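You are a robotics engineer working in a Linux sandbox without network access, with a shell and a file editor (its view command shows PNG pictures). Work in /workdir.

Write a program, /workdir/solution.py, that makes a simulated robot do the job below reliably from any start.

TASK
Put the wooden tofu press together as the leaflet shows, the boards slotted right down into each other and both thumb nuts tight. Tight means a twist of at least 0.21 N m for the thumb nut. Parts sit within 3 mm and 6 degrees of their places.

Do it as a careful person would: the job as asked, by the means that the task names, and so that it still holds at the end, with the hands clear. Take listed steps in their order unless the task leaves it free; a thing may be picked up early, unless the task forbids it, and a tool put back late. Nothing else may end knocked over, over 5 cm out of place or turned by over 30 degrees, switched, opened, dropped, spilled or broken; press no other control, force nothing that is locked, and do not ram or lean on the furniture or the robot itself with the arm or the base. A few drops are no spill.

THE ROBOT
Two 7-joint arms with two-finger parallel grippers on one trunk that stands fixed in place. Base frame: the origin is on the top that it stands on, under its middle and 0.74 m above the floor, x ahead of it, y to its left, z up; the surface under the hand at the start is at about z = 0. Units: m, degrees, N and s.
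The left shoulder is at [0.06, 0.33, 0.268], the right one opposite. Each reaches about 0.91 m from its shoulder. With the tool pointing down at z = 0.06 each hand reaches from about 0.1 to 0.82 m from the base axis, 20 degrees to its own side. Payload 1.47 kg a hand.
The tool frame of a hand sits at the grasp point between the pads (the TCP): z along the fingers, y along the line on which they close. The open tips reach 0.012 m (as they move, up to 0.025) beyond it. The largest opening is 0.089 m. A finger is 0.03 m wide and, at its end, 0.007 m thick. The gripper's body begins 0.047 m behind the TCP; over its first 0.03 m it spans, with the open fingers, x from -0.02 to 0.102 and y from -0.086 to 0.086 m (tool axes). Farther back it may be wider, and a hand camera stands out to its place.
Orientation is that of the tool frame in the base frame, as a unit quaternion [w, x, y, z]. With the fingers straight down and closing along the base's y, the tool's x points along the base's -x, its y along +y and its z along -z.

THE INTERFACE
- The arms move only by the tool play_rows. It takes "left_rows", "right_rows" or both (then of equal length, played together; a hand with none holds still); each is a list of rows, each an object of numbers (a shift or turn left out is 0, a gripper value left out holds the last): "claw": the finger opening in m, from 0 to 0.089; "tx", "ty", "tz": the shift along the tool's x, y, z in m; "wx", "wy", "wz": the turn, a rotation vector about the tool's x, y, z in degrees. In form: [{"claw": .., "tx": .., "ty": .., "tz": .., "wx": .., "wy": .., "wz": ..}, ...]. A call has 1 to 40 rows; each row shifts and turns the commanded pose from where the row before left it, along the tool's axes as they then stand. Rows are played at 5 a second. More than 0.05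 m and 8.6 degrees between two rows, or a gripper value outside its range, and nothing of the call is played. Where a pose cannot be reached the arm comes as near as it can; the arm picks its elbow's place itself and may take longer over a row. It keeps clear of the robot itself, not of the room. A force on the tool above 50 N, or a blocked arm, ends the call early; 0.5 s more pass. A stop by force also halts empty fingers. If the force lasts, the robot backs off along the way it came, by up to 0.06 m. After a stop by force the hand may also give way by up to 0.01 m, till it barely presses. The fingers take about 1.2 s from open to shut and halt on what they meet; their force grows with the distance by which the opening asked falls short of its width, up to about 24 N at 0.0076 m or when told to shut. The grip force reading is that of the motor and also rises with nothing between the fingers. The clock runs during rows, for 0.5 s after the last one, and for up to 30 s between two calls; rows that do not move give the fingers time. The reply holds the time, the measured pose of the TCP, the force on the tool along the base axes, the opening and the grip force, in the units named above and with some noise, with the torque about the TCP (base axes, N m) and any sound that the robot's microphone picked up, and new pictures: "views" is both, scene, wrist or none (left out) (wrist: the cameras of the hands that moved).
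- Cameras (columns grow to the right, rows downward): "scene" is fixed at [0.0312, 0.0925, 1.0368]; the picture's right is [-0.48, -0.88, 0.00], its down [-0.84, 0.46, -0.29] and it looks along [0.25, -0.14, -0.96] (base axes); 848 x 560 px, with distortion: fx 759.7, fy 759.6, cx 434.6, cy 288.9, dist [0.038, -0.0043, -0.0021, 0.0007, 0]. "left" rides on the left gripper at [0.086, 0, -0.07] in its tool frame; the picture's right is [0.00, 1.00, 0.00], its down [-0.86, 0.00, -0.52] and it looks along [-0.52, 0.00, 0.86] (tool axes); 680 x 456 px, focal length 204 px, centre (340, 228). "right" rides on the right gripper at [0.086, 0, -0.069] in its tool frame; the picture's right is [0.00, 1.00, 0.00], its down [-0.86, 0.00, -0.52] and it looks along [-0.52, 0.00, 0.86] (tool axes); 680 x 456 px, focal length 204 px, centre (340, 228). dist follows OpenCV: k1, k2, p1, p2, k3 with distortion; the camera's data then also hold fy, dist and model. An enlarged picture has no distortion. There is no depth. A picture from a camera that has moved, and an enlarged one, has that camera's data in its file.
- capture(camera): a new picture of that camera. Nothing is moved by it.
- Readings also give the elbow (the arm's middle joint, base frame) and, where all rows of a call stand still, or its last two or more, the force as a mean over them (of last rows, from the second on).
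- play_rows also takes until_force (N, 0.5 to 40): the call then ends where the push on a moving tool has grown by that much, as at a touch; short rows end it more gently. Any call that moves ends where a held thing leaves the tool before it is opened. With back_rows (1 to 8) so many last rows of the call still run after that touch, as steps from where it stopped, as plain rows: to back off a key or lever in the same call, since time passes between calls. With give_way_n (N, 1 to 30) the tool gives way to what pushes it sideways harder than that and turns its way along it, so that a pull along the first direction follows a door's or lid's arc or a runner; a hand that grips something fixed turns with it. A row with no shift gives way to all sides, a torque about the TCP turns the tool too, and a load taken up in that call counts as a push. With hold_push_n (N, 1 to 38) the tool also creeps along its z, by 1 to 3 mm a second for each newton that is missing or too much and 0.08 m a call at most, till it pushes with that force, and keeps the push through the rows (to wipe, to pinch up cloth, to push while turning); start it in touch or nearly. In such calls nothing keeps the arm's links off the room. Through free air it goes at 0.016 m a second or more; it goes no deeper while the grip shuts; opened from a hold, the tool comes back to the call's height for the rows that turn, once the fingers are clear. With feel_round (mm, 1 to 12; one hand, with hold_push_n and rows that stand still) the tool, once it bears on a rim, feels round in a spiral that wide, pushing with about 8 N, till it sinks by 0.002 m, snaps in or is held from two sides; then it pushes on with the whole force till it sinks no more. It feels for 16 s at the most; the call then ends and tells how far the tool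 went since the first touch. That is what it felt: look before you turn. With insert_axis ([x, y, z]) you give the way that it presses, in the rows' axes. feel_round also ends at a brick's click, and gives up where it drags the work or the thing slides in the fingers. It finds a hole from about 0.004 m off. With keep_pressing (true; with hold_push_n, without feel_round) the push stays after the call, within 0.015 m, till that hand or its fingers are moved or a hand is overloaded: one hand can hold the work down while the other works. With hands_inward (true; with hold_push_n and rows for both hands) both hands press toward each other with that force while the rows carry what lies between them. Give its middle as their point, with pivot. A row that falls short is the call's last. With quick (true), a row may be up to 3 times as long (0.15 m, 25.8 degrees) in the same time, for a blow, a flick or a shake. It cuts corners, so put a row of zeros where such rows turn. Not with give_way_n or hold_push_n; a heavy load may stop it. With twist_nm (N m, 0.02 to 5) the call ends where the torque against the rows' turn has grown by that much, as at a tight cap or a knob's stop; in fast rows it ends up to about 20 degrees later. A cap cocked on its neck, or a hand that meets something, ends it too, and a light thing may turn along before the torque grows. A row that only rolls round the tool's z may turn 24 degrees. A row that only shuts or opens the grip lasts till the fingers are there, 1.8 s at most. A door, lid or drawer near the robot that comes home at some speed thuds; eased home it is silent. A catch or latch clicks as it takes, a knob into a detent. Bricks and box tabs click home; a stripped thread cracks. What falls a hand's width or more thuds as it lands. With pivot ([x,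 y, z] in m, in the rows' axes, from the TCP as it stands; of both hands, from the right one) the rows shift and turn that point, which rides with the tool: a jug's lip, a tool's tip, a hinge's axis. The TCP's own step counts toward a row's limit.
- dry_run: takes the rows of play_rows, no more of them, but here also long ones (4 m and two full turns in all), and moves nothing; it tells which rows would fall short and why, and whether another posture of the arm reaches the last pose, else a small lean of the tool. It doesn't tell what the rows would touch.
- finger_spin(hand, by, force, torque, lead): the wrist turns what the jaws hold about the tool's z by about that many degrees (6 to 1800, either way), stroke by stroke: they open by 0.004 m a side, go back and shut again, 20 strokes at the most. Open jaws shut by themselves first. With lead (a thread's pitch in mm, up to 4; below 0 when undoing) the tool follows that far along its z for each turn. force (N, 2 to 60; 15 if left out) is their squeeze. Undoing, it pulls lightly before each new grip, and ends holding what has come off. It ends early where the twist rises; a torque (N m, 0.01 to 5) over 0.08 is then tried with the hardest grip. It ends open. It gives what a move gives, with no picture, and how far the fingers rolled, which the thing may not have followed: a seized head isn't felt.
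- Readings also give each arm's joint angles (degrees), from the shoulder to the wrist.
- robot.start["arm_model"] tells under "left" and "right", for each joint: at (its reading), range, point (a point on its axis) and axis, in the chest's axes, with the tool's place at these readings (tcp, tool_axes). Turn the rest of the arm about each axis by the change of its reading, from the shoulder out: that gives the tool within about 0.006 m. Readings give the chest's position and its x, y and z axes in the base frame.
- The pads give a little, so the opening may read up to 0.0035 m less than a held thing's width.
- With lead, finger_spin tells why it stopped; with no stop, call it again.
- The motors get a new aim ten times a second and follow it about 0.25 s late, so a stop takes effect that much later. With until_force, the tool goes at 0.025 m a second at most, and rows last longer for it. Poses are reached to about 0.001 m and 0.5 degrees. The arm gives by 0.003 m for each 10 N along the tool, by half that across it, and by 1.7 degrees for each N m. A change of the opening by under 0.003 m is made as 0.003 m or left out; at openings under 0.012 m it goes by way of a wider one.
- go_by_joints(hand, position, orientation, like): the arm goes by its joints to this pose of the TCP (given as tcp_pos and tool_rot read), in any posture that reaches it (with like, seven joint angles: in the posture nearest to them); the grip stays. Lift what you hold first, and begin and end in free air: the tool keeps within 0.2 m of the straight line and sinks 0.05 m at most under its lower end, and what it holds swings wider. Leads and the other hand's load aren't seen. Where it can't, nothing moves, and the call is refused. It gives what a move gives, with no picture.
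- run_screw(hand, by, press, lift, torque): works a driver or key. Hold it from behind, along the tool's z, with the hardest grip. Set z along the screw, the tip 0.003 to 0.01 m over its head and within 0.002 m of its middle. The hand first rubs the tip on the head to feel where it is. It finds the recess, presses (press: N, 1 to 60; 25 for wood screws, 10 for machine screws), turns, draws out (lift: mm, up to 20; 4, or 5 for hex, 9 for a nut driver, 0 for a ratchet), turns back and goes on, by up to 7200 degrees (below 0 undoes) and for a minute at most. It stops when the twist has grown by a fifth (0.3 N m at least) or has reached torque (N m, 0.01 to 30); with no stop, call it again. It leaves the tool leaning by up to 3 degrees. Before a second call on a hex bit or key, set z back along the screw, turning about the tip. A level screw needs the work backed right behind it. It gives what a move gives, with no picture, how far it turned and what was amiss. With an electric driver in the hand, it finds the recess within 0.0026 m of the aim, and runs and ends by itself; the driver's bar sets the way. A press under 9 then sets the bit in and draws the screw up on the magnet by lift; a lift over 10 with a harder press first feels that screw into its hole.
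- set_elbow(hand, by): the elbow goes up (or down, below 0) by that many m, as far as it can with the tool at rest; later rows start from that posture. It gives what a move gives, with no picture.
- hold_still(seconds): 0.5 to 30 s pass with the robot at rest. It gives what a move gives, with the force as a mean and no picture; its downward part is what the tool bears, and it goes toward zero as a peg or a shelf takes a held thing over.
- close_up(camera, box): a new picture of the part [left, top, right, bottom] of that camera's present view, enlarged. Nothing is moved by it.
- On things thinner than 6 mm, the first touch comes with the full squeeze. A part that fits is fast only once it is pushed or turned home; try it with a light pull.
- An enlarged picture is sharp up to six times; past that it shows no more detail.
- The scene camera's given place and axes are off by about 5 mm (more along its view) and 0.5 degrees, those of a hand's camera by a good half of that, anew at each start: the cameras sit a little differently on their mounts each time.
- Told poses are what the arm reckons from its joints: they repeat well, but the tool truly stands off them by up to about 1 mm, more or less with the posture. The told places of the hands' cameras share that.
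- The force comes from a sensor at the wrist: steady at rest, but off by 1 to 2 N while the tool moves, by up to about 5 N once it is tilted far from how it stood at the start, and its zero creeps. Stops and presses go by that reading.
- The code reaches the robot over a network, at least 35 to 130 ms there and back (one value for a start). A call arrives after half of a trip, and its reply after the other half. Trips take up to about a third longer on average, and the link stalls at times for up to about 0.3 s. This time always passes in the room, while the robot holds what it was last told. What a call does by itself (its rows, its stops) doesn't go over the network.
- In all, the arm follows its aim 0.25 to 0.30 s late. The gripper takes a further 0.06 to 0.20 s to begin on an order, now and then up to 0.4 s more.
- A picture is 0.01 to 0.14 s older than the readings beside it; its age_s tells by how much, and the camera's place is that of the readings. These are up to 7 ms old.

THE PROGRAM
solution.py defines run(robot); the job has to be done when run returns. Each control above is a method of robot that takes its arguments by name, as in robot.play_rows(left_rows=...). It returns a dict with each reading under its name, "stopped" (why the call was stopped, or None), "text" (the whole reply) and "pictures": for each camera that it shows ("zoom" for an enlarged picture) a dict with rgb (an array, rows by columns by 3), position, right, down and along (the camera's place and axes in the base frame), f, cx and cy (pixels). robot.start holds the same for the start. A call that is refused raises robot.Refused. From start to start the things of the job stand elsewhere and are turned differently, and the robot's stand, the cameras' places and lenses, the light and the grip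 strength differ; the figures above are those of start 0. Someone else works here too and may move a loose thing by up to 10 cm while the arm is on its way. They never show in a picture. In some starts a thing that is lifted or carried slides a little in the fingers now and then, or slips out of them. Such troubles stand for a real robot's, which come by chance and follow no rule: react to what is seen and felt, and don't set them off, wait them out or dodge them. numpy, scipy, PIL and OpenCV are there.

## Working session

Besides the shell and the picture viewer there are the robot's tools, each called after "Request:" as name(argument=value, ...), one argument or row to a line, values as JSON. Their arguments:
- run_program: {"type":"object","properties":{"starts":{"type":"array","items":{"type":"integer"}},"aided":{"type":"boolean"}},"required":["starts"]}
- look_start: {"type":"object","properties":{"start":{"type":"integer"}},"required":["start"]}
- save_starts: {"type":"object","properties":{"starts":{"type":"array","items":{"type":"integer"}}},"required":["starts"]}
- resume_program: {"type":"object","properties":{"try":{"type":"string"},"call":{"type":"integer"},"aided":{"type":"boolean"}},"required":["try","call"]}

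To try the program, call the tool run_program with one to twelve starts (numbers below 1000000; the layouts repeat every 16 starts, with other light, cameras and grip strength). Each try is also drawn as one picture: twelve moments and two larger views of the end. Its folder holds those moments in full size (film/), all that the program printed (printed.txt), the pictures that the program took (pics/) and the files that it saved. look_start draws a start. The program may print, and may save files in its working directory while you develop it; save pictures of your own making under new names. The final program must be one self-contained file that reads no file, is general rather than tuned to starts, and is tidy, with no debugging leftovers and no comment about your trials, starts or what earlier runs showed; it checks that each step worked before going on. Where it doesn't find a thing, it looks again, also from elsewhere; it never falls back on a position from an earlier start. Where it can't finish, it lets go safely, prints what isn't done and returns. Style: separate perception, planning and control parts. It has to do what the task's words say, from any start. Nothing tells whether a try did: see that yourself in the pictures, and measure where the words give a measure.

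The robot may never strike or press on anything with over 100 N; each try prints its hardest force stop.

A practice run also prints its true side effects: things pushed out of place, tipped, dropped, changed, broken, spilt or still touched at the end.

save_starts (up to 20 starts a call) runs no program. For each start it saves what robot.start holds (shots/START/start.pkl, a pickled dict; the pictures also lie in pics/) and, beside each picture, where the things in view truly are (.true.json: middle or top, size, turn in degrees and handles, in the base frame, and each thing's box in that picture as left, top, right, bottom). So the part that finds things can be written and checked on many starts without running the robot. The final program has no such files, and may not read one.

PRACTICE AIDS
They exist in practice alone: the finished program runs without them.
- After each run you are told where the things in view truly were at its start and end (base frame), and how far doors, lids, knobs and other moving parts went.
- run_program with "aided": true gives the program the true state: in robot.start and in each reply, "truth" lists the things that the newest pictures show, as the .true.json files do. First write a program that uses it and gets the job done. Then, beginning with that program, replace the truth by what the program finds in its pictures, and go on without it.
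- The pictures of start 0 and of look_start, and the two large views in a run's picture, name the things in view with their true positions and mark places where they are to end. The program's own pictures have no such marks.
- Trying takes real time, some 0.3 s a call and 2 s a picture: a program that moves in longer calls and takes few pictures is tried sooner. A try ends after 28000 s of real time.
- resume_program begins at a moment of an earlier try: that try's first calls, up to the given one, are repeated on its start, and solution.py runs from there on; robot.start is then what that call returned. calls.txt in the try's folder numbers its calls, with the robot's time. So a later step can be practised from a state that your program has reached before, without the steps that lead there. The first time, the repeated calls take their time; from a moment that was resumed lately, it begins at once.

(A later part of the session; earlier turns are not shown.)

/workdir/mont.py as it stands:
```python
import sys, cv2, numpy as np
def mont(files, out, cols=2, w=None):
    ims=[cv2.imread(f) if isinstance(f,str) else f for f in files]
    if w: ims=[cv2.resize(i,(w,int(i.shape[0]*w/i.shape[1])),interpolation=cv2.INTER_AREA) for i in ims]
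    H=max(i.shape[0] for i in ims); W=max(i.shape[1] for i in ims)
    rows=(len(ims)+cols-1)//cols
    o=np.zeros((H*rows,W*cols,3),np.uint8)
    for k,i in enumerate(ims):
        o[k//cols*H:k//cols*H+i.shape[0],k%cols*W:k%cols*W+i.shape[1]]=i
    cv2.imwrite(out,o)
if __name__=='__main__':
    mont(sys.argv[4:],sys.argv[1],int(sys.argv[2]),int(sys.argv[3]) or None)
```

```bash
cd /workdir; cat src/00_head* src/21_room* src/36_stray* src/38_world*
```

```text
"""Put the wooden tofu press together as its leaflet shows.

The file has five parts: geometry, the shapes of the kit and of the robot,
perception, planning, and control; the job that uses them comes last.
Lengths are in metres and angles in radians unless a name says otherwise.
"""
import copy
import functools
import itertools
from collections import Counter
from dataclasses import dataclass, field, replace

import cv2
import numpy as np
from scipy import ndimage
from scipy.sparse.csgraph import dijkstra
from scipy.spatial import ConvexHull
from scipy.spatial.transform import Rotation

MM = 0.001
DEG = np.pi / 180
FAR = 0.05    # gaps are not told apart beyond this


class Room:
    """Convex solids in the base frame, to be kept clear of."""

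    def __init__(self, things):
        self.solids = []
        for shape, place in things:
            for planes, corners in zip(shape.planes, shape.corners):
                normals, corners = planes[:, :3] @ place[:3, :3].T, apply(place, corners)
                self.solids.append((normals, planes[:, 3] + normals @ place[:3, 3], corners.min(0), corners.max(0)))

    def gaps(self, points, radii=0.0, far=FAR):
        """The gap between each ball and the nearest solid."""
        centres = points.reshape(-1, 3)
        reach = far + np.max(radii)
        gaps = np.full(len(centres), reach)
        least, most = centres.min(0) - reach, centres.max(0) + reach
        for normals, offsets, low, high in self.solids:
            if (low < most).all() and (high > least).all():
                near = ((centres > low - reach) & (centres < high + reach)).all(1)
                gaps[near] = np.minimum(gaps[near], (centres[near] @ normals.T - offsets).max(1))
        return np.minimum(gaps.reshape(points.shape[:-1]) - radii, far)


class Clues:
    """What a far view tells about a thing that may lie anyhow, beside or on the known (shape, pose) pairs."""

    BLURS = (3.0, 1.5, 0.7)    # pixels of the small picture

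    def __init__(self, view, kind, known):
        self.view = view
        hidden, taken = (mask[::2, ::2] > 0 for mask in (view.covered, view.without(known).covered))
        colour = view.colours[kind.colour]
        self.filling = np.float32(np.where(hidden, 0.4, np.where(taken, 0.3 + 0.4 * colour, colour)))
        explained = np.zeros(hidden.shape, bool)
        for shape, place in known:
            columns, rows = np.int32(seen_edges(view, shape, place)[1] / 2).T
            explained[rows, columns] = True
        creases = creases_in(view.logs, 0.04) * ~(hidden | ndimage.binary_dilation(explained, np.ones((3, 3))))
        creases = np.float32(np.dstack([creases.real, creases.imag]))
        self.creases = [cv2.GaussianBlur(creases, (0, 0), blur) * float(np.hypot(1, blur)) for blur in self.BLURS]
        random, samples = np.random.default_rng(0), kind.shape.samples
        self.samples = random.permutation(samples[samples[:, 13] == 0])[:90]
        self.skin = random.permutation(kind.shape.skin(6 * MM))[:40]

    def colour_at(self, points):
        pixels = self.view.project(points)
        return np.where(self.view.shows(pixels), self.view.sample(self.filling, pixels), 0.4)

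    def rate(self, places, sharpness):
        """For each pose, how well the thing's colour fills it and edges run along its own."""
        points, tangents, first, second = (self.samples[:, i:i + 3] for i in (0, 3, 6, 9))
        eyes = np.einsum("ni,nij->nj", self.view.eye - places[:, :3, 3], places[:, :3, :3])
        facing = np.maximum(*(eyes @ normals.T - (points * normals).sum(1) for normals in (first, second))) > 0
        pixels, further = (self.view.project(placed_all(places, points + k * tangents)) for k in (0, MM))
        x, y = np.moveaxis(further - pixels, -1, 0)
        real, imaginary = np.moveaxis(self.view.sample(self.creases[sharpness], pixels), -1, 0)
        along = (real * (x * x - y * y) - imaginary * 2 * x * y) / (x * x + y * y + 0.05)
        groups = np.c_[np.abs(tangents[:, 0]) > 0.7, np.abs(tangents[:, 0]) <= 0.7].astype(float)
        edges = (np.clip(along, 0, 1) * facing) @ groups / np.maximum(facing @ groups, 1)
        return np.sqrt(edges.prod(1)) * self.colour_at(placed_all(places, self.skin)).mean(1)


def stray_sites(kind, clues, hints):
    """Patches of space in which the views see the thing's colour, the likeliest first, as their points and odds."""
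    spots = np.stack([TABLE_AREA.points(level)[::3, ::3] for level in np.arange(0.005, 0.13, 0.01)], 2)
    odds = np.prod([clue.colour_at(spots.reshape(len(spots), -1, 3)) for clue in clues], 0).reshape(spots.shape[:3])
    odds = odds ** 3 * np.exp(-spots[..., 2] / 0.05)
    ground, reach = spots[:, :, 0, :2], kind.footprint[0] / 2 + 0.03
    promise = ndimage.gaussian_filter(odds.sum(2), kind.footprint[1] / (9 * Area.CELL) + 1) ** 0.5
    promise *= np.exp(-np.min([np.linalg.norm(ground - hint[:2, 3], axis=2) for hint in hints], 0) / 0.1)
    while promise.max() > 0:
        ways = np.linalg.norm(ground - ground.reshape(-1, 2)[promise.argmax()], axis=2)
        yield spots[ways < reach].reshape(-1, 3), odds[ways < reach].ravel() + 1e-20
        promise[ways < reach] = 0


def random_places(site, skin, random, count):
    """Poses that a fallen thing may have, each with a point of its skin at a point of the site."""
    spots, odds = site
    spots = random.choice(spots, count, p=odds / odds.sum())
    angles = random.uniform(-np.pi, np.pi, (count, 3))
    angles[:, 0] = np.where(random.random(count) < 0.5, angles[:, 0], random.integers(4, size=count) * np.pi / 2)
    angles[:, 1] *= random.choice((0.05, 0.15, 0.5), count)
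    places = np.tile(np.eye(4), (count, 1, 1))
    places[:, :3, :3] = Rotation.from_euler("xyz", angles).as_matrix()
    places[:, :3, 3] = spots - (places[:, :3, :3] @ random.choice(skin, count)[..., None])[..., 0]
    return places


def levers_of(points):
    """How far the points typically lie from each of the axes through their middle."""
    return np.sqrt(points.var(0).sum() - points.var(0))


def jostled(places, corners, random, spread):
    """The poses, each shifted and turned by about that much at its corners, and kept above the table."""
    moves = spread * random.standard_normal((len(places), 6)) * random.choice((0.3, 0.7, 1.5), (len(places), 1))
    steps = np.tile(np.eye(4), (len(places), 1, 1))
    steps[:, :3, :3] = Rotation.from_rotvec(moves[:, 3:] / levers_of(corners)).as_matrix()
    steps[:, :3, 3] = moves[:, :3] + corners.mean(0) - steps[:, :3, :3] @ corners.mean(0)
    places = places @ steps
    places[:, 2, 3] -= np.minimum(placed_all(places, corners)[..., 2].min(1), 0)
    return places


def stray_places(kind, clues, site, random):
    """The likeliest poses of a fallen thing at a site: random ones climb, and the best go on."""
    corners = kind.corners

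    def rate(places, sharpness):
        batches = np.array_split(places, len(places) // 2000 + 1)
        return np.concatenate([sum(clue.rate(batch, sharpness) for clue in clues) for batch in batches]) / len(clues)

    places = jostled(random_places(site, clues[0].skin, random, 30000), corners, random, 0.0)
    for sharpness, climbers, rounds, spread in ((0, 4000, 25, 6 * MM), (1, 1000, 50, 4 * MM), (2, 250, 100, 2 * MM)):
        scores = rate(places, sharpness)
        best = np.argsort(-scores)[:climbers]
        places, scores = places[best], scores[best]
        for _ in range(rounds):
            tries = jostled(places, corners, random, spread)
            ratings = rate(tries, sharpness)
            places[ratings > scores], scores = tries[ratings > scores], np.maximum(ratings, scores)
    places = places[np.argsort(-scores)]
    cells = np.rint(placed_all(places, kind.middle[None])[:, 0] / (6 * MM))
    return places[np.sort(np.unique(cells, axis=0, return_index=True)[1])[:16]]


def find_stray(kind, views, known, guesses, hints):
    """The best fit of a thing in any pose: at one of the guessed poses, or else at a site near the hinted places."""
    clues, random, room = [Clues(view, kind, known) for view in views], np.random.default_rng(0), Room(known)
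    sigma = 4 * MM / np.r_[1, 1, 1, levers_of(kind.corners)]
    sigma[3:] = np.minimum(sigma[3:], 7 * DEG)

    def merit(fit):
        skin = apply(fit.pose, clues[0].skin)
        core = 0.7 * skin + 0.3 * apply(fit.pose, kind.middle)
        possible = np.median(room.gaps(core)) > -MM and skin[:, 2].min() > -4 * MM
        return possible * fit.evidence * np.mean([clue.colour_at(skin[None]) for clue in clues])

    def refined(place):
        return fit_edges(views, kind.shape, place, sigma, place @ pose(kind.middle), known)

    best = Fit(pose())
    searches = (stray_places(kind, clues, site, random) for site in stray_sites(kind, clues, hints))
    for places in itertools.chain([guesses], itertools.islice(searches, 3)):
        best = max([best, *map(refined, places)], key=merit)
        for _ in range(12 * (merit(best) > 0)):
            best = max(best, refined(jostled(best.pose[None], kind.corners, random, 5 * MM)[0]), key=merit)
        if best.quality > 0.85:
            break
    return replace(best, pose=kind.plainest(best.pose))
@dataclass(eq=False)
class Thing:
    kind: Kind
    pose: np.ndarray
    examined: bool = False    # its pose comes from a close look


@dataclass
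class World:
    """What is known of the work place."""
    walls: Shape
    clutter: Shape                                  # things of no known shape
    base: Thing = None
    loose: list = field(default_factory=list)       # parts that wait to be built in
    built: list = field(default_factory=list)       # parts on the base, with poses in its frame
    standing: list = field(default_factory=list)    # the racks and the leaflet
    misses: list = field(default_factory=list)      # places at which a part has been sought in vain
    guessed: bool = True                            # nothing has been seen yet

    @classmethod
    def unseen(cls, free_ys):
        """Before the first look, the whole table may be taken; the room is as wide as the given places show."""
        clutter = Shape()
        clutter.block((-0.2, -1, 0), (0.7, 1, 0.14))
        clutter.block((0.47, -1, 0), (0.7, 1, 0.27))
        return cls(walls_shape(max(0.55, max(free_ys) + 0.15), min(-0.48, min(free_ys) - 0.15)), clutter)

    @property
    def steps_left(self):
        return STEPS[len(self.built):]

    def step_for(self, kind):
        return next(step for step in self.steps_left if step.kind is kind)

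    def seat_of(self, step):
        return self.base.pose @ step.seat

    def loose_ones(self, kind):
        return [thing for thing in self.loose if thing.kind is kind]

    def odds(self, place):
        """How likely it is that what looks like a part at that place is one."""
        misses = sum(distance(place, miss) < 12 * MM for miss in self.misses)
        return 0.5 ** misses / (1 + (distance(place, self.base.pose) / 0.65) ** 4)

    def correct(self, thing, place):
        """Take in a close look; neighbours that have only been seen from afar will be off in the same way."""
        shift = (place - thing.pose)[:3, 3] * (1, 1, 0)
        for other in self.loose + self.standing:
            if not (thing.examined or other.examined) and distance(other.pose, place) < 0.1:
                other.pose = shifted(other.pose, shift)
        thing.pose, thing.examined = place, True

    def up_to(self, step):
        """The world as it will be when that step's turn has come."""
        steps = self.steps_left[:self.steps_left.index(step)]
        used = {earlier.kind for earlier in steps} - {step.kind}
        return replace(self, built=self.built + [Thing(step.kind, step.seat) for step in steps],
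                       loose=[thing for thing in self.loose if thing.kind not in used])

    def built_solids(self):
        return [(thing.kind.shape, self.base.pose @ thing.pose) for thing in self.built]

    def seen_solids(self, without=None):
        """The things whose shapes are known, as (shape, pose) pairs."""
        things = [thing for thing in (self.base, *self.loose, *self.standing) if thing not in (None, without)]
        return [(thing.kind.shape, thing.pose) for thing in things] + self.built_solids() + [(MAST, np.eye(4))]

    def solids(self, without=None):
        """All that the robot has to keep off, except the table."""
        return self.seen_solids(without) + [(self.clutter, np.eye(4)), (self.walls, np.eye(4))]


class Survey:
    """Takes stock of the table from far views: wide ones, and sharper ones of the work area."""

    LEAST_MERIT = 0.17

    def __init__(self, wide, sharp):
        for view in wide + sharp:
            view.colours = colours_of(view)
        self.wide, self.sharp, self.bare = wide, sharp, sharp

    def cover(self, things):
        self.wide, self.sharp = ([view.without(things) for view in views] for views in (self.wide, self.sharp))

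    def best(self, options):
        """Of the (merit, things) options, the things of the best one, if that is good enough."""
        merit, things = max(options, key=lambda option: option[0], default=(0, []))
        things = things if merit > self.LEAST_MERIT else []
        self.cover([(thing.kind.shape, thing.pose) for thing in things])
        return things

    def base(self, built, before):
        """The base with what is built on it; in doubt, it has not been turned end for end."""
        press = BASE.carrying([(thing.kind, thing.pose) for thing in built])
        press, options = replace(press, colour="wood" if built else "dark"), []
        for score, place in likely_places(press, self.sharp, TABLE_AREA, 3):
            for way in ways_round(place, 2 if built else 1):
                fit = fit_from_afar(press, self.sharp, way)
                favour = 1.2 if built and fit.pose[:3, 0] @ before.pose[:3, 0] > 0 else 1.0
                options.append((favour * score * fit.support ** 2, [Thing(press, fit.pose)]))
        return next((Thing(BASE, self.aligned(press, thing.pose)) for thing in self.best(options)), None)

    def aligned(self, kind, place):
        """Shift the cameras till they agree on a thing's place; gives that place, midway between their own."""
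        fits = [fit_from_afar(kind, [view], place) for view in self.bare]
        if min(fit.support for fit in fits) < 0.5:
            return place
        middle = np.mean([fit.pose[:3, 3] for fit in fits], 0)
        for fit, sharp, bare in zip(fits, self.sharp, self.bare):
            sharp.frame = bare.frame = shifted(bare.frame, middle - fit.pose[:3, 3])
        return pose(middle, place[:3, :3])

    def rack(self, board, wanted):
        """A board's rack, followed by the boards in it."""
        rack, options = RACKS[board], []
        loads = [slots for count in range(wanted + 1) for slots in itertools.combinations(RACK_SLOTS, count)]
        for score, place in likely_places(rack, self.sharp, TABLE_AREA, 3):
            fits = [(fit_from_afar(rack.carrying([(board, slot) for slot in slots]), self.sharp, place), slots)
                    for slots in loads]
            fit, slots = max(fits, key=lambda pair: pair[0].evidence)
            things = [Thing(rack, fit.pose)] + [Thing(board, fit.pose @ slot) for slot in slots]
            options.append((score * fit.support ** 2, things))
        return self.best(options)

    def leaflet(self, base):
        area = Area((0.4, base.pose[1, 3] - 0.3), (0.7, base.pose[1, 3] + 0.3))
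        return self.best([(merit, [Thing(LEAFLET, fit.pose)]) for merit, fit in find(LEAFLET, self.wide, area)])

    def parts(self, world, kind, wanted):
        found = [(merit * world.odds(fit.pose), fit)
                 for merit, fit in find(kind, self.sharp, TABLE_AREA, count=10 if kind.round else 3)]
        things = []
        for merit, fit in sorted(found, key=lambda pair: -pair[0]):
            if len(things) < wanted and all(distance(fit.pose, thing.pose) > kind.footprint[1] / 2
                                            for thing in things):
                things += self.best([(merit, [Thing(kind, fit.pose)])])
        return things

    def strays(self, world, kind, wanted, guesses, hints):
        """Look for parts of that kind in any pose, where one is missing or does not look level."""
        racks = [thing.pose for thing in world.standing if thing.kind is RACKS.get(kind)]
        guesses = guesses + [rack @ slot @ lean for rack in racks for slot in RACK_SLOTS for lean in SLOT_LEANS]
        things = world.loose_ones(kind)
        for thing in things + [None] * (wanted - len(things)):
            known, level = world.seen_solids(thing), Fit(pose())
            if thing:
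                level = fit_part(self.bare, kind, thing.pose, [2 * MM, 2 * MM, MM, 0, 0, DEG], None, known)
            if level.quality < 0.7:
                fit = find_stray(kind, self.bare, known, guesses + [level.pose] * bool(thing), hints)
                if fit.quality > 0.68 and fit.evidence > 1.3 * max(level.evidence, 0) + 30:
                    world.loose = [other for other in world.loose if other is not thing] + [Thing(kind, fit.pose)]

    def update(self, world, wanted, hints):
        """Fill in the world, in which the wanted kinds should lie loose; tells whether the base was found.

        The first of them may have fallen, near one of the hinted places.
        """
        base, before = self.base(world.built, world.base), world.loose + world.standing
        if not base:
            return False
        world.base, world.standing, world.loose = base, self.leaflet(base), []
        for board, rack in RACKS.items():
            things = self.rack(board, wanted.count(board)) or [thing for thing in before if thing.kind is rack]
            world.standing += things[:1]
            world.loose += things[1:]
        for kind in (PLUNGER, BAR, PLATE, BUFFER, NUT):
            if kind in wanted:
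                world.loose += self.parts(world, kind, wanted.count(kind))
        for kind in wanted[:1]:
            guesses = [thing.pose for thing in before if thing.kind is kind]
            guesses.append(world.seat_of(world.step_for(kind)))
            self.strays(world, kind, wanted.count(kind), guesses, hints + guesses)
        if world.guessed:
            ys = [thing.pose[1, 3] for thing in world.loose + world.standing + [base]]
            world.walls, world.guessed = walls_shape(max(0.55, max(ys) + 0.2), min(-0.48, min(ys) - 0.2)), False
        world.clutter = find_clutter([view.without(world.seen_solids(), grow=15 * MM) for view in self.wide])
        return True


def fit_part(views, kind, guess, sigma, pivot, blockers):
    """Like fit_edges; a round part's turn is left alone, except that a nut's lobes are tried at three turns."""
    if kind.round and not on_its_side(guess):
        sigma = [*sigma[:5], 7 * DEG * (kind is NUT)]
    fits = [fit_edges(views, kind.shape, guess @ flat(0, 0, turn * DEG), sigma, pivot, blockers)
            for turn in ((-15, 0, 15) if kind is NUT else (0,))]
    return max(fits, key=lambda fit: fit.support)


def fit_resting(views, kind, place, doubt, blockers):
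    """Fit a part that may have slid, turned or rolled on what it rests on."""
    x, y, z = apply(place, kind.middle)
    turns = [7 * DEG, DEG, 10 * DEG] if kind.round and on_its_side(place) else [0, 0, doubt / 0.12]
    pivot = flat(x, y, np.arctan2(place[1, 2], place[0, 2]), z)
    return fit_part(views, kind, place, [doubt, doubt, MM, *turns], pivot, blockers)


def sight_loose(hand, world, thing, doubt):
    """A close look at a part that should rest near its known place; it lies otherwise if that fits clearly better."""
    kind, place, blockers = thing.kind, thing.pose, [hand.blocker] + world.seen_solids(thing)
    unsure = kind.round and not thing.examined    # from afar, it looks much the same however it lies
    views = [hand.look_at(apply(place, kind.corners), 2 * doubt + (12 * MM if unsure else 4 * MM))]
    fit = fit_resting(views, kind, place, doubt, blockers)
    if unsure and fit.quality < 0.8:
        foot = apply(place, kind.corners)[:, 2].min()
        spot = flat(*apply(place, kind.middle)[:2], yaw_of(place), foot if foot > 5 * MM else 0.0)
        fits = [fit_resting(views, kind, spot @ rest, doubt, blockers) for rest in kind.rests]
        fit = max(fit, *fits, key=lambda option: option.quality + 0.08 * (option is fit))
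    if fit.quality < 0.85:
        place = fit.pose if kind.round else place
        sigma = doubt / np.array([1, 1, 1.5, 0.07, 0.07, 0.12])
        tipped = fit_edges(views, kind.shape, place, sigma, pose(apply(place, kind.middle)), blockers)
        if apply(tipped.pose, kind.corners)[:, 2].min() > -2 * MM and tipped.quality > fit.quality + 0.12:
            fit = tipped
    return replace(fit, pose=kind.plainest(fit.pose))


def sight_held(hand, world, views, held, doubt):
    """Where the hand's part is, near a pose in the tool's frame; it can slide between the pads, hardly across them."""
    kind = hand.load.kind
    sigma = [max(doubt, 1.5 * MM), 0.4 * MM, doubt, 0.3 * DEG, doubt / (0.03 if kind.round else 0.08),
             10 * DEG * (kind is NUT) if kind.round else 0.3 * DEG]
    pinch = hand.tool @ pose((0, 0, tip_reach(hand.load.width) - 0.01))
    return fit_edges(views, kind.shape, hand.tool @ held, sigma, pinch, [hand.blocker] + world.seen_solids())


def sight_base(hand, world, views, blockers, doubt):
    """Where the base stands; little of it may show, so a wide search can mistake the boards' edges for its own."""
    sigma = [doubt, doubt, 1 * MM, 0.1 * DEG, 0.1 * DEG, doubt / 0.17]
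    blockers = [*blockers, *hand.blockers, *world.built_solids()]
    fits = [fit_edges(views, BASE.shape, world.base.pose, sigma, None, blockers, search) for search in (True, False)]
    return max(fits, key=lambda fit: fit.quality)


def sight_seated(hand, world, views, kind, place):
    """How a part that has been let go sits near its place."""
    sigma = [1.2 * MM, 1.2 * MM, 2.5 * MM, 1 * DEG, 1 * DEG, 1 * DEG]
    return fit_part(views, kind, place, sigma, None, [hand.blocker] + world.seen_solids())
```

```bash
cd /workdir; cat src/34_find* src/50_hand* src/52_crew* src/60_job*
```

```text
class Area:
    """A grid over a rectangle of the table."""

    CELL = 2.5 * MM

    def __init__(self, low, high):
        self.grid = np.moveaxis(np.mgrid[low[0]:high[0]:self.CELL, low[1]:high[1]:self.CELL], 0, -1)

    def points(self, level):
        return np.dstack([self.grid, np.full(self.grid.shape[:2], level)])

    def laid_out(self, view, image, level):
        """What an image of the view holds at that level above each cell; nan where it is not shown."""
        pixels = view.project(self.points(level))
        return np.where(view.shows(pixels, -0.49), view.sample(image, pixels), np.nan)

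    def creases(self, view, level):
        return creases_in([self.laid_out(view, channel, level) for channel in view.logs], 0.06)


def creases_in(layers, contrast):
    """A picture's edges as complex numbers: how far they exceed that contrast, and twice their direction."""
    slopes = np.array([ndimage.sobel(layer, 0) + 1j * ndimage.sobel(layer, 1) for layer in layers]) / 8
    strength = contrast ** 2 + (np.abs(slopes) ** 2).sum(0)
    return np.where(np.isnan(strength), np.nan, np.nan_to_num((slopes ** 2).sum(0)) / np.nan_to_num(strength, nan=1))


WORK_AREA = Area((-0.06, -0.6), (0.45, 0.5))
TABLE_AREA = Area((-0.13, -0.75), (0.6, 0.75))


def ramp(values, zero, one):
    return np.clip((values - zero) / (one - zero), 0, 1)


def mean_where_shown(layers):
    return np.nansum(layers, 0) / np.maximum(np.isfinite(layers).sum(0), 1)


def colours_of(view):
    """For each colour of the kit, how much each pixel has it; the grey table is the reference."""
    logs = np.log(view.small + 4)
    pixels = view.project(WORK_AREA.points(0.0)[::3, ::3])
    table = view.sample(logs, pixels)[view.shows(pixels)]
    table = table if len(table) > 100 else logs[::4, ::4].reshape(-1, 3)
    warmth = table[:, 0] - table[:, 2]
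    grey = np.median(table[np.abs(warmth - np.percentile(warmth, 25)) < 0.06], 0)
    red, green, blue = np.moveaxis(logs - grey, 2, 0)
    warmth, lightness = red - blue, (red + green + blue) / 3
    hue = (red - green) / np.maximum(warmth, 0.05)
    wood, rubber = ramp(warmth, 0.08, 0.2), ramp(green - np.maximum(red, blue), 0.1, 0.3)
    plain = ramp(warmth, 0.25, 0.12) * (1 - rubber)
    black = ndimage.grey_closing(plain * (0.35 + 0.65 * ramp(lightness, 0.1, -1.5)), 5)    # over a nut's brass ring
    return {"wood": wood, "dark": wood * ramp(hue, 0.5, 0.6), "pale": wood * ramp(hue, 0.42, 0.37),
            "orange": wood * ramp(hue, 0.68, 0.58), "green": rubber,
            "white": plain * ramp(lightness, 0.1, 0.35), "black": black}


def beyond_footprint(kind, yaw, offsets):
    """How far outside a thing's footprint the points at these offsets from it lie."""
    length, width, middle = kind.footprint
    x, y = np.moveaxis(offsets @ flat(0, 0, yaw)[:2, :2] - (0, middle), -1, 0)
    return np.hypot(x, y) - width / 2 if kind.round else np.maximum(np.abs(x) - length / 2, np.abs(y) - width / 2)


def likeness(kind, yaw, filling, creases):
    """For each cell, how well the thing's colour fills its footprint there and edges run round it."""
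    length, width, middle = kind.footprint
    band = np.clip(0.3 * width, 8 * MM, 15 * MM)
    cells = int((np.hypot(length, width) / 2 + abs(middle) + band) / Area.CELL) + 2
    beyond = beyond_footprint(kind, yaw, np.mgrid[-cells:cells + 1, -cells:cells + 1].transpose(1, 2, 0) * Area.CELL)
    inside, outside, rim = beyond < 0, (beyond > MM) & (beyond < band), np.abs(beyond) < 0.7 * Area.CELL
    along_x, along_y = np.gradient(beyond, Area.CELL)
    outline = (along_x + 1j * along_y) ** 2 * rim / rim.sum()
    pairs = (filling, inside / inside.sum() - outside / outside.sum()), (creases.real, outline.real), \
        (creases.imag, outline.imag)
    return sum(cv2.filter2D(np.float32(layer), -1, np.float32(kernel), borderType=cv2.BORDER_CONSTANT)
               for layer, kernel in pairs) / 2


def likely_places(kind, views, area, count):
    """The places that look most like the thing, as (score, pose) pairs."""
    filling = mean_where_shown([np.minimum(*(area.laid_out(view, view.colours[kind.colour], level)
                                             for level in (0.0, kind.slab))) for view in views])
    creases = mean_where_shown([area.creases(view, kind.slab) for view in views])
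    yaws = [0] if kind.round else np.arange(-115, -64, 2) * DEG if kind is LEAFLET else np.arange(0, 180, 4) * DEG
    scores = np.array([likeness(kind, yaw, filling, creases) for yaw in yaws])
    best, places = scores.max(0), []
    while len(places) < count and best.max() > 0.1:
        cell = np.unravel_index(best.argmax(), best.shape)
        yaw = yaws[scores[:, *cell].argmax()]
        places.append((float(best[cell]), flat(*area.grid[cell], yaw)))
        middle = apply(places[-1][1], (0, -kind.footprint[2], 0))[:2]
        best[beyond_footprint(kind, yaw, area.grid - middle) < 10 * MM] = 0
    return places


def nearest_fit(views, shape, place, sigma, blockers=()):
    """Fit a thing in each far view by itself, since they disagree a little, and keep the most telling fit."""
    fits = [(fit_edges([view], shape, place, sigma, None, blockers), distance(view.frame, place)) for view in views]
    return max(fits, key=lambda pair: pair[0].count * pair[0].support / pair[1])[0]


def fit_from_afar(kind, views, place, doubt=6 * MM):
    """Fit a thing that stands level."""
    return nearest_fit(views, kind.shape, place, [40 * MM if kind is LEAFLET else doubt, doubt, 0.5 * MM, 0, 0,
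                                                  20 * DEG * (kind is NUT) if kind.round else doubt / 0.14])


def find(kind, views, area, count=3):
    """Fits of the thing at its likeliest places, as (merit, fit) pairs."""
    fits = [(score, fit_from_afar(kind, views, place)) for score, place in likely_places(kind, views, area, count)]
    return [(score * fit.support ** 2, fit) for score, fit in fits]


def find_clutter(views):
    """Blocks over whatever still shows on the table; at the back, where leaflets stand, they are tall."""
    area, patch = Area((0.02, -0.8), (0.62, 0.8)), np.ones((11, 11), np.uint8)
    layers = [np.abs(area.creases(view, 0.0)) for view in views]
    busy = [cv2.morphologyEx(np.uint8(layer > 0.5), cv2.MORPH_CLOSE, patch) | np.isnan(layer) for layer in layers]
    taken = cv2.morphologyEx(np.uint8(np.all(busy, 0) & np.isfinite(layers).any(0)), cv2.MORPH_OPEN, patch[:5, :5])
    cells, clutter = area.grid[taken > 0], Shape()
    squares = np.floor(cells / 0.1)
    for square in np.unique(squares, axis=0):
        inside = cells[(squares == square).all(1)]
        if len(inside) > 40:
            low, high = inside.min(0) - 6 * MM, inside.max(0) + 6 * MM
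            clutter.block((*low, 0), (*high, 0.35 if low[0] > 0.48 else 0.09))
    return clutter
# =============================================================================
# Control
# =============================================================================


class Setback(Exception):
    """Something did not work out; the text says what."""


class Misfit(Setback):
    """A close look has shown that a plan does not fit; nothing has been disturbed."""


class Hand:
    """One arm with its gripper and its camera."""

    SWING = 60 * DEG       # the most that a joint turns in one move by joints
    SHARPEST = 6.0         # the most useful enlargement

    def __init__(self, robot, name):
        self.robot, self.name = robot, name
        chest = pose(robot.start["chest position"], squared_up(np.transpose(robot.start["chest axes"])))
        self.arm = Arm(robot.start["arm_model"][name], chest)
        self.read(robot.start)
        picture = robot.start["pictures"][name]
        self.mount = self.told_mount = inverse(self.tool) @ told_frame(picture)
        self.wide = View(picture, self.camera)
        self.load = None     # the grasp in which it holds a part, as last seen
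        self.lay = None      # the pose in which that part lay
        self.taken = None    # that part's pose in the tool's frame as it was taken, or after it last slid

    def read(self, reply):
        w, *xyz = reply[f"{self.name}_tool_rot"]
        self.tool = pose(reply[f"{self.name}_tcp_pos"], Rotation.from_quat([*xyz, w]).as_matrix())
        self.posture = np.radians(reply[f"{self.name}_joint angles"])
        self.opening = reply[f"{self.name}_gripper_width"]
        self.force = reply[f"{self.name}_force"]
        self.twist = -self.tool[:3, 2] @ reply[f"{self.name}_wrist_torque"]
        self.stopped = reply.get("stopped")
        return reply

    @property
    def camera(self):
        return self.tool @ self.mount

    @property
    def blocker(self):
        return gripper_shape(round(self.opening, 3)), self.tool

    @property
    def part(self):
        """The pose of the part that the hand holds."""
        return self.tool @ self.load.held

    @property
    def downward(self):
        """The way straight down, in the tool's axes."""
        return (-self.tool[2, :3]).tolist()

    @property
    def blockers(self):
        return [self.blocker] + ([(self.load.kind.shape, self.part)] if self.load else [])

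    @property
    def outline(self):
        """Points all over the hand and its load, in the tool's frame."""
        points = hand_points(self.opening, 0.018)
        return np.r_[points, apply(self.load.held, self.load.kind.shape.skin(0.012))] if self.load else points

    def check_load(self):
        if self.load and abs(self.opening - self.load.width) > 4 * MM:
            name, self.load = self.load.kind.name, None
            raise Setback(f"the {name} is not between the fingers")

    def play(self, rows, **options):
        return self.read(self.robot.play_rows(**{f"{self.name}_rows": rows}, **options))

    @staticmethod
    def rows_between(start, end, step):
        way = offset(start, end)
        count = int(max(np.linalg.norm(way[:3]) / step, np.linalg.norm(way[3:]) / (4 * DEG))) + 1
        shares = [np.r_[way[:3] @ pose(turn=way[3:] * k / count)[:3, :3], way[3:] / DEG] / count for k in range(count)]
        return [dict(zip(("tx", "ty", "tz", "wx", "wy", "wz"), share.tolist())) for share in shares]

    def play_all(self, rows, **options):
        """Play the rows and a still one; tells whether nothing stopped them."""
        rows = rows + [{}]
        for first in range(0, len(rows), 40):
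            self.play(rows[first:first + 40], **options)
            if self.stopped:
                return False
        return True

    def move(self, *goals, step=0.02, **options):
        """Go straight from goal to goal, by that step a row; tells whether the tool got there."""
        legs = zip((self.tool, *goals), goals)
        rows = [row for leg in legs for row in self.rows_between(*leg, step)]
        return self.play_all(rows, **options) and distance(self.tool, goals[-1]) < 5 * MM

    def go(self, *goals, step=0.02, **options):
        """Like move, where nothing should be in the way."""
        arrived = self.move(*goals, step=step, **options)
        if not (arrived or self.stopped) and distance(self.tool, goals[-1]) < 12 * MM:    # a push had bent the arm
            arrived = self.move(goals[-1], step=step, **options)
        self.check_load()
        if not arrived and distance(self.tool, goals[-1]) > 3 * MM:
            self.arm.stalls += [] if self.stopped else [self.posture]
            raise Setback(f"the {self.name} hand was stopped on its way")

    def rise(self):
        """Go straight up till the hand and its load are above everything."""
        lack = CARRY_LEVEL - apply(self.tool, self.outline)[:, 2].min()
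        if lack > 5 * MM:
            self.move(raised(self.tool, lack), step=0.01)

    def ease_to(self, goal, **options):
        """Come down on the goal from just above, so that the arm's play lies along the vertical."""
        above = raised(goal, 4 * MM)
        rows = self.rows_between(self.tool, above, 0.012) + [{}] + self.rows_between(above, goal, 2.1 * MM)
        return self.play_all(rows, **options)

    def set_opening(self, opening):
        self.play([{"claw": float(opening)}])

    def let_go(self, opening):
        self.set_opening(opening)
        self.load = None

    def swing_to(self, posture, halvings=3):
        """One move by the joints, or two halves if it is refused; tells whether the arm has kept to it."""
        tool = self.arm.forward(posture[None])[0][0]
        *xyz, w = Rotation.from_matrix(tool[:3, :3]).as_quat().tolist()
        try:
            self.read(self.robot.go_by_joints(hand=self.name, position=tool[:3, 3].tolist(),
                                              orientation=[w, *xyz], like=np.degrees(posture).tolist()))
        except self.robot.Refused:
            halves = (self.posture + posture) / 2, posture
            return halvings > 0 and all(self.swing_to(half, halvings - 1) for half in halves)
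        return not self.stopped and self.arm.apart(posture, self.posture) < 0.035

    def swing(self, postures):
        """Go by the joints through the postures, as long as the arm keeps to them."""
        for goal in postures:
            pieces = int(np.abs(goal - self.posture).max() / self.SWING) + 1
            if not all(map(self.swing_to, np.linspace(self.posture, goal, pieces + 1)[1:])):
                return

    def roll(self, angle, first=(), **options):
        """Turn briskly about the tool's axis, after the rows given first; tells whether nothing stopped that."""
        count = int(abs(angle) / (24 * DEG)) + 1
        return self.play_all([*first] + [{"wz": angle / DEG / count}] * count, **options)

    def feel_round(self, push):
        """Push straight down and feel for the way in."""
        self.play([{}] * 10, hold_push_n=push, feel_round=2, insert_axis=self.downward)

    def mean_twist(self, count):
        """The torque with which the tool turns something about its axis, as a mean of readings at rest."""
        twists = []
        for _ in range(count):
            self.play([{}])
            twists.append(self.twist)
        return np.mean(twists)

    def viewed(self, picture):
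        """The picture as a view; its axes also tell the tool's turn more finely than the readings do."""
        self.tool = pose(self.tool[:3, 3], (told_frame(picture) @ inverse(self.told_mount))[:3, :3])
        return View(picture, self.camera)

    def glance(self):
        """The camera's whole view."""
        return self.viewed(self.robot.capture(camera=self.name)["pictures"][self.name])

    def look_at(self, points, margin=8 * MM):
        """An enlarged view of the points and of that much round them."""
        local = apply(inverse(self.camera), points)
        depth = np.maximum(local[:, 2:], 0.03)
        size = self.wide.size
        low, high = (np.clip(bound(self.wide.centre + self.wide.focal * (local[:, :2] + sign * margin) / depth, 0),
                             0, size) for bound, sign in ((np.min, -1), (np.max, 1)))
        half = size / 2 * max(((high - low) / size).max(), 1 / self.SHARPEST)
        return self.viewed(self.close_up(np.clip((low + high) / 2, half, size - half), half))

    def close_up(self, middle, half):
        box = np.r_[middle - half, middle + half].round(1).tolist()
        return self.robot.close_up(camera=self.name, box=box)["pictures"]["zoom"]

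    def scan(self):
        """The whole view, and a sharper one of the work area, pieced together from enlarged pictures."""
        wide = self.glance()
        half, tiles = wide.size // 8, []
        middle = np.clip(wide.project(np.array([0.295, -0.05, 0])), half * (3, 2), wide.size - half * (3, 2))
        for row, column in itertools.product((-1, 1), (-2, 0, 2)):
            centre = middle.astype(int) + half * (column, row)
            (left, top), (right, bottom), tile = centre - half, centre + half, self.close_up(centre, half)
            tiles.append({**tile, "rgb": tile["rgb"] * (wide.rgb[top:bottom, left:right].mean() / tile["rgb"].mean())})
        rgb = np.vstack([np.hstack([tile["rgb"] for tile in row]) for row in (tiles[:3], tiles[3:])])
        return wide, self.viewed({**tiles[0], "rgb": rgb})

    def calibrate(self):
        """Find how the camera really sits, from how it sees the open fingers."""
        shape = open_fingers_shape()
        view = self.look_at(apply(self.tool, shape.samples[:, :3]), 12 * MM)
        fit = fit_edges([view], shape, self.tool, [3 * MM, 3 * MM, 5 * MM] + 3 * [0.6 * DEG], view.frame)
        self.mount = inverse(fit.pose) @ view.frame
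        return fit
class Crew:
    """The two hands, what they know of the work place, and how they get about in it."""

    LOOKOUT_LEVEL = 0.42

    def __init__(self, robot):
        self.hands = [Hand(robot, name) for name in ("left", "right")]
        self.world = World.unseen([hand.tool[1, 3] for hand in self.hands])
        self.planner = Planner([hand.arm for hand in self.hands], self.world)

    @property
    def carrier(self):
        return next((hand for hand in self.hands if hand.load), None)

    def hand_of(self, arm):
        return next(hand for hand in self.hands if hand.arm is arm)

    def other(self, hand):
        return self.hands[1 - self.hands.index(hand)]

    def wake(self):
        """Get to know the cameras, and lift the hands clear of the table, which has not been seen yet."""
        for hand in self.hands:
            hand.calibrate()
            hand.move(raised(hand.tool, max(0.0, self.LOOKOUT_LEVEL - hand.tool[2, 3])), step=0.04)

    def travel(self, hand, posture):
        """Go to the posture; if the arm insists on a slightly different one for the same pose, that will do."""
        goal = hand.arm.forward(posture[None])[0][0]
        for leeway in (0.035, 0.05, 0.07, 0.09):
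            route = self.planner.route(hand.arm, hand.posture, posture, self.other(hand).posture, hand.outline)
            hand.swing(route or [])
            hand.check_load()
            if distance(hand.tool, goal) < 0.012 and hand.arm.apart(hand.posture, posture) < leeway:
                return
        hand.arm.stalls.append(posture)
        raise Setback(f"the {hand.name} arm finds no free way")

    def park(self, hand, posture=PARKED):
        if hand.arm.apart(hand.posture, posture) > 0.035:
            hand.rise()
            self.travel(hand, posture)

    def park_both(self, posture=PARKED):
        """Park the hands as far as they get, the one that is further out first."""
        for hand in 2 * sorted(self.hands, key=lambda hand: -hand.arm.side * hand.tool[1, 3]):
            try:
                self.park(hand, posture)
            except Setback as setback:
                print(f"While parking: {setback}.")

    def take_stock(self, lookout):
        """Look the whole table over for the base and for the parts that are still to be built in."""
        hints = [hand.tool for hand in self.hands if hand.tool[2, 3] < 0.45] + self.planner.tried[-6:]
        self.park_both()
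        self.park_both(lookout)
        wanted = [step.kind for step in self.world.steps_left]
        if self.carrier:
            wanted.remove(self.carrier.load.kind)
        balls = np.vstack([hand.arm.balls(hand.posture[None])[0][0, BALL_LINKS <= 4] for hand in self.hands])
        scans = [[view.without(hand.blockers + [(MAST, np.eye(4))], balls) for view in hand.scan()]
                 for hand in self.hands]
        survey = Survey(*map(list, zip(*scans)))
        if not survey.update(self.world, wanted, hints):
            raise Setback("the base is not in sight")
# =============================================================================
# The job
# =============================================================================


class Job:
    """Goes through the leaflet's steps; after a setback it looks the table over again."""

    SETBACKS = 12    # for one step
    MOVES = 40

    def __init__(self, robot):
        self.crew, self.failures = Crew(robot), (Setback, robot.Refused)
        self.world, self.planner, self.chooser = self.crew.world, self.crew.planner, Chooser(self.crew.planner)
        self.taken_over = Counter()
        self.in_doubt = True    # things may not be where the world has them

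    def fetch(self, step):
        """With empty hands: take a part up, slide one out, or go on with one that is in its place."""
        crew, chooser = self.crew, self.chooser
        if not self.world.loose_ones(step.kind):
            raise Setback(f"no {step.kind.name} is in sight")
        lodged = (step.screwed or self.taken_over[step] < 2) and chooser.lodged(step)
        transfer = lodged or chooser.making_way() or chooser.for_step(step)
        if not transfer:
            self.world.misses += [thing.pose for thing in self.world.loose_ones(step.kind)]
            raise Setback(f"the {step.kind.name} is out of reach")
        hand = crew.hand_of(transfer.arm)
        crew.park(crew.other(hand))
        if lodged:
            self.taken_over[step] += 1
            Fitter(crew, hand, step, transfer.pick).take_over(transfer)
        elif transfer.shift is None:
            Taker(crew, transfer).take()
        else:
            Taker(crew, transfer).slide()
            self.in_doubt = True

    def put_aside(self, hand, *choices):
        """Set the hand's part down at the first of the choices of places that it gets to, or else as it lay."""
        kind = hand.load.kind
        for target in itertools.chain(*choices, self.planner.lying_places(kind, hand.lay)):
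            reach = self.planner.placing(hand.arm, hand.load, Step(kind, None), target)
            if reach:
                return set_down(self.crew, hand, reach)
        raise Setback(f"there is no place to set the {kind.name} down")

    def deliver(self, hand, step):
        """With a part in the hand: build it in, hand it over, or set it down for another grasp."""
        crew, load = self.crew, hand.load
        crew.park(crew.other(hand))
        if load.sideways:
            posture = self.planner.holding_out(hand.arm, load)
            return self.put_aside(hand) if posture is None else hand_over(crew, hand, posture)
        reach = load.kind is step.kind and self.planner.placing(hand.arm, load, step, self.world.seat_of(step))
        if reach:
            return Fitter(crew, hand, step, reach).build_in()
        return self.put_aside(hand, self.chooser.stopovers(load.kind), self.chooser.halfway_places(load.kind, hand.lay))

    def build(self):
        """Work till all steps are done, or one has been tried long enough."""
        setbacks, moves = Counter(), Counter()
        while self.world.steps_left:
            step = self.world.steps_left[0]
            moves[step] += 1
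            if setbacks[step] >= self.SETBACKS or moves[step] > self.MOVES:
                return
            try:
                if self.in_doubt:
                    self.crew.take_stock(LOOKOUTS[max(setbacks[step] - 1, 0) % len(LOOKOUTS)])
                self.in_doubt = False
                if self.crew.carrier:
                    self.deliver(self.crew.carrier, step)
                else:
                    self.fetch(step)
            except self.failures as setback:
                print(f"Setback: {setback}.")
                setbacks[step] += 1
                self.in_doubt = not isinstance(setback, Misfit) or bool(self.crew.carrier)

    def clear_hands(self):
        """Set down what is still held, and park."""
        for _ in range(3):
            hand = self.crew.carrier
            try:
                if hand:
                    hand.rise()
                    self.put_aside(hand)
            except self.failures as setback:
                print(f"Setback: {setback}.")
        self.crew.park_both()

    def run(self):
        self.crew.wake()
        self.build()
        self.clear_hands()
        missing = ", ".join(step.kind.name for step in self.world.steps_left)
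        print(f"Not built in: {missing}." if missing else "The press is together.")


def run(robot):
    Job(robot).run()
```

```bash
cd /workdir; ls runs/055_start1012 runs/055_start1012/pics | tail -80; cat runs/055_start1012/printed.txt; sed -n '345,375p' runs/055_start1012/calls.txt | cut -c1-200
```

```text
540_zoom.json
540_zoom.png
541_zoom.json
541_zoom.png
542_zoom.json
542_zoom.png
543_right.json
543_right.png
544_zoom.json
544_zoom.png
545_zoom.json
545_zoom.png
546_zoom.json
546_zoom.png
547_zoom.json
547_zoom.png
548_zoom.json
548_zoom.png
549_zoom.json
549_zoom.png
555_zoom.json
555_zoom.png
561_left.json
561_left.png
562_zoom.json
562_zoom.png
563_zoom.json
563_zoom.png
564_zoom.json
564_zoom.png
565_zoom.json
565_zoom.png
566_zoom.json
566_zoom.png
567_zoom.json
567_zoom.png
568_right.json
568_right.png
569_zoom.json
569_zoom.png
570_zoom.json
570_zoom.png
571_zoom.json
571_zoom.png
572_zoom.json
572_zoom.png
573_zoom.json
573_zoom.png
574_zoom.json
574_zoom.png
580_zoom.json
580_zoom.png
587_left.json
587_left.png
588_zoom.json
588_zoom.png
589_zoom.json
589_zoom.png
590_zoom.json
590_zoom.png
591_zoom.json
591_zoom.png
592_zoom.json
592_zoom.png
593_zoom.json
593_zoom.png
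594_right.json
594_right.png
595_zoom.json
595_zoom.png
596_zoom.json
596_zoom.png
597_zoom.json
597_zoom.png
598_zoom.json
598_zoom.png
599_zoom.json
599_zoom.png
600_zoom.json
600_zoom.png
Setback: the buffer is not between the fingers.
Setback: no buffer is in sight.
Setback: no buffer is in sight.
Setback: there is no room to grip the buffer that way.
Setback: the buffer is out of reach.
Setback: the buffer is not where it was.
Setback: no buffer is in sight.
Setback: no buffer is in sight.
Setback: no buffer is in sight.
Setback: the buffer is not where it was.
Setback: the buffer is not where it was.
Setback: no buffer is in sight.
Not built in: buffer, thumb nut, thumb nut.
345 620.7 s play_rows
346 620.8 s close_up
347 624.2 s play_rows
348 625.8 s play_rows
349 625.8 s close_up
350 627.1 s play_rows
351 628.0 s play_rows
352 632.3 s play_rows
353 634.2 s go_by_joints
354 635.8 s go_by_joints
355 635.8 s capture
356 635.9 s close_up
357 635.9 s close_up
358 636.0 s close_up
359 636.0 s close_up
360 636.1 s close_up
361 636.1 s close_up
362 636.3 s capture
363 636.4 s close_up
364 636.4 s close_up
365 636.5 s close_up
366 636.5 s close_up
367 636.6 s close_up
368 636.7 s close_up
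369 667.8 s go_by_joints
370 669.1 s go_by_joints
371 669.1 s capture
372 669.2 s close_up
373 669.2 s close_up
374 669.3 s close_up
375 669.4 s close_up
```

```bash
cd /workdir; P=runs/055_start1012/pics; ls $P | grep -E '^3(4|5|6)' | grep png | tr '\n' ' '; python3 mont.py pics/a.png 2 800 $P/355_left.png $P/362_right.png $P/349_zoom.png $P/346_zoom.png; ls runs/055_start1012; ls runs/055_start1012/film
```

```text
340_zoom.png 343_zoom.png 344_zoom.png 351_zoom.png 354_zoom.png 359_zoom.png 362_zoom.png 364_zoom.png 365_zoom.png 367_zoom.png 368_zoom.png calls.txt
film
film.png
pics
printed.txt
solution.py
00_0s.png
01_48s.png
02_91s.png
03_125s.png
04_158s.png
05_222s.png
06_299s.png
07_425s.png
08_532s.png
09_668s.png
10_968s.png
11_1059s.png[ WARN:0@0.009] global loadsave.cpp:275 findDecoder imread_('runs/055_start1012/pics/355_left.png'): can't open/read file: check file path/integrity
[ WARN:0@0.010] global loadsave.cpp:275 findDecoder imread_('runs/055_start1012/pics/362_right.png'): can't open/read file: check file path/integrity
[ WARN:0@0.010] global loadsave.cpp:275 findDecoder imread_('runs/055_start1012/pics/349_zoom.png'): can't open/read file: check file path/integrity
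[ WARN:0@0.010] global loadsave.cpp:275 findDecoder imread_('runs/055_start1012/pics/346_zoom.png'): can't open/read file: check file path/integrity
Traceback (most recent call last):
  File "/workdir/mont.py", line 12, in <module>
    mont(sys.argv[4:],sys.argv[1],int(sys.argv[2]),int(sys.argv[3]) or None)
    ~~~~^^^^^^^^^^^^^^^^^^^^^^^^^^^^^^^^^^^^^^^^^^^^^^^^^^^^^^^^^^^^^^^^^^^^
  File "/workdir/mont.py", line 4, in mont
    if w: ims=[cv2.resize(i,(w,int(i.shape[0]*w/i.shape[1])),interpolation=cv2.INTER_AREA) for i in ims]
                                   ^^^^^^^
AttributeError: 'NoneType' object has no attribute 'shape'
```

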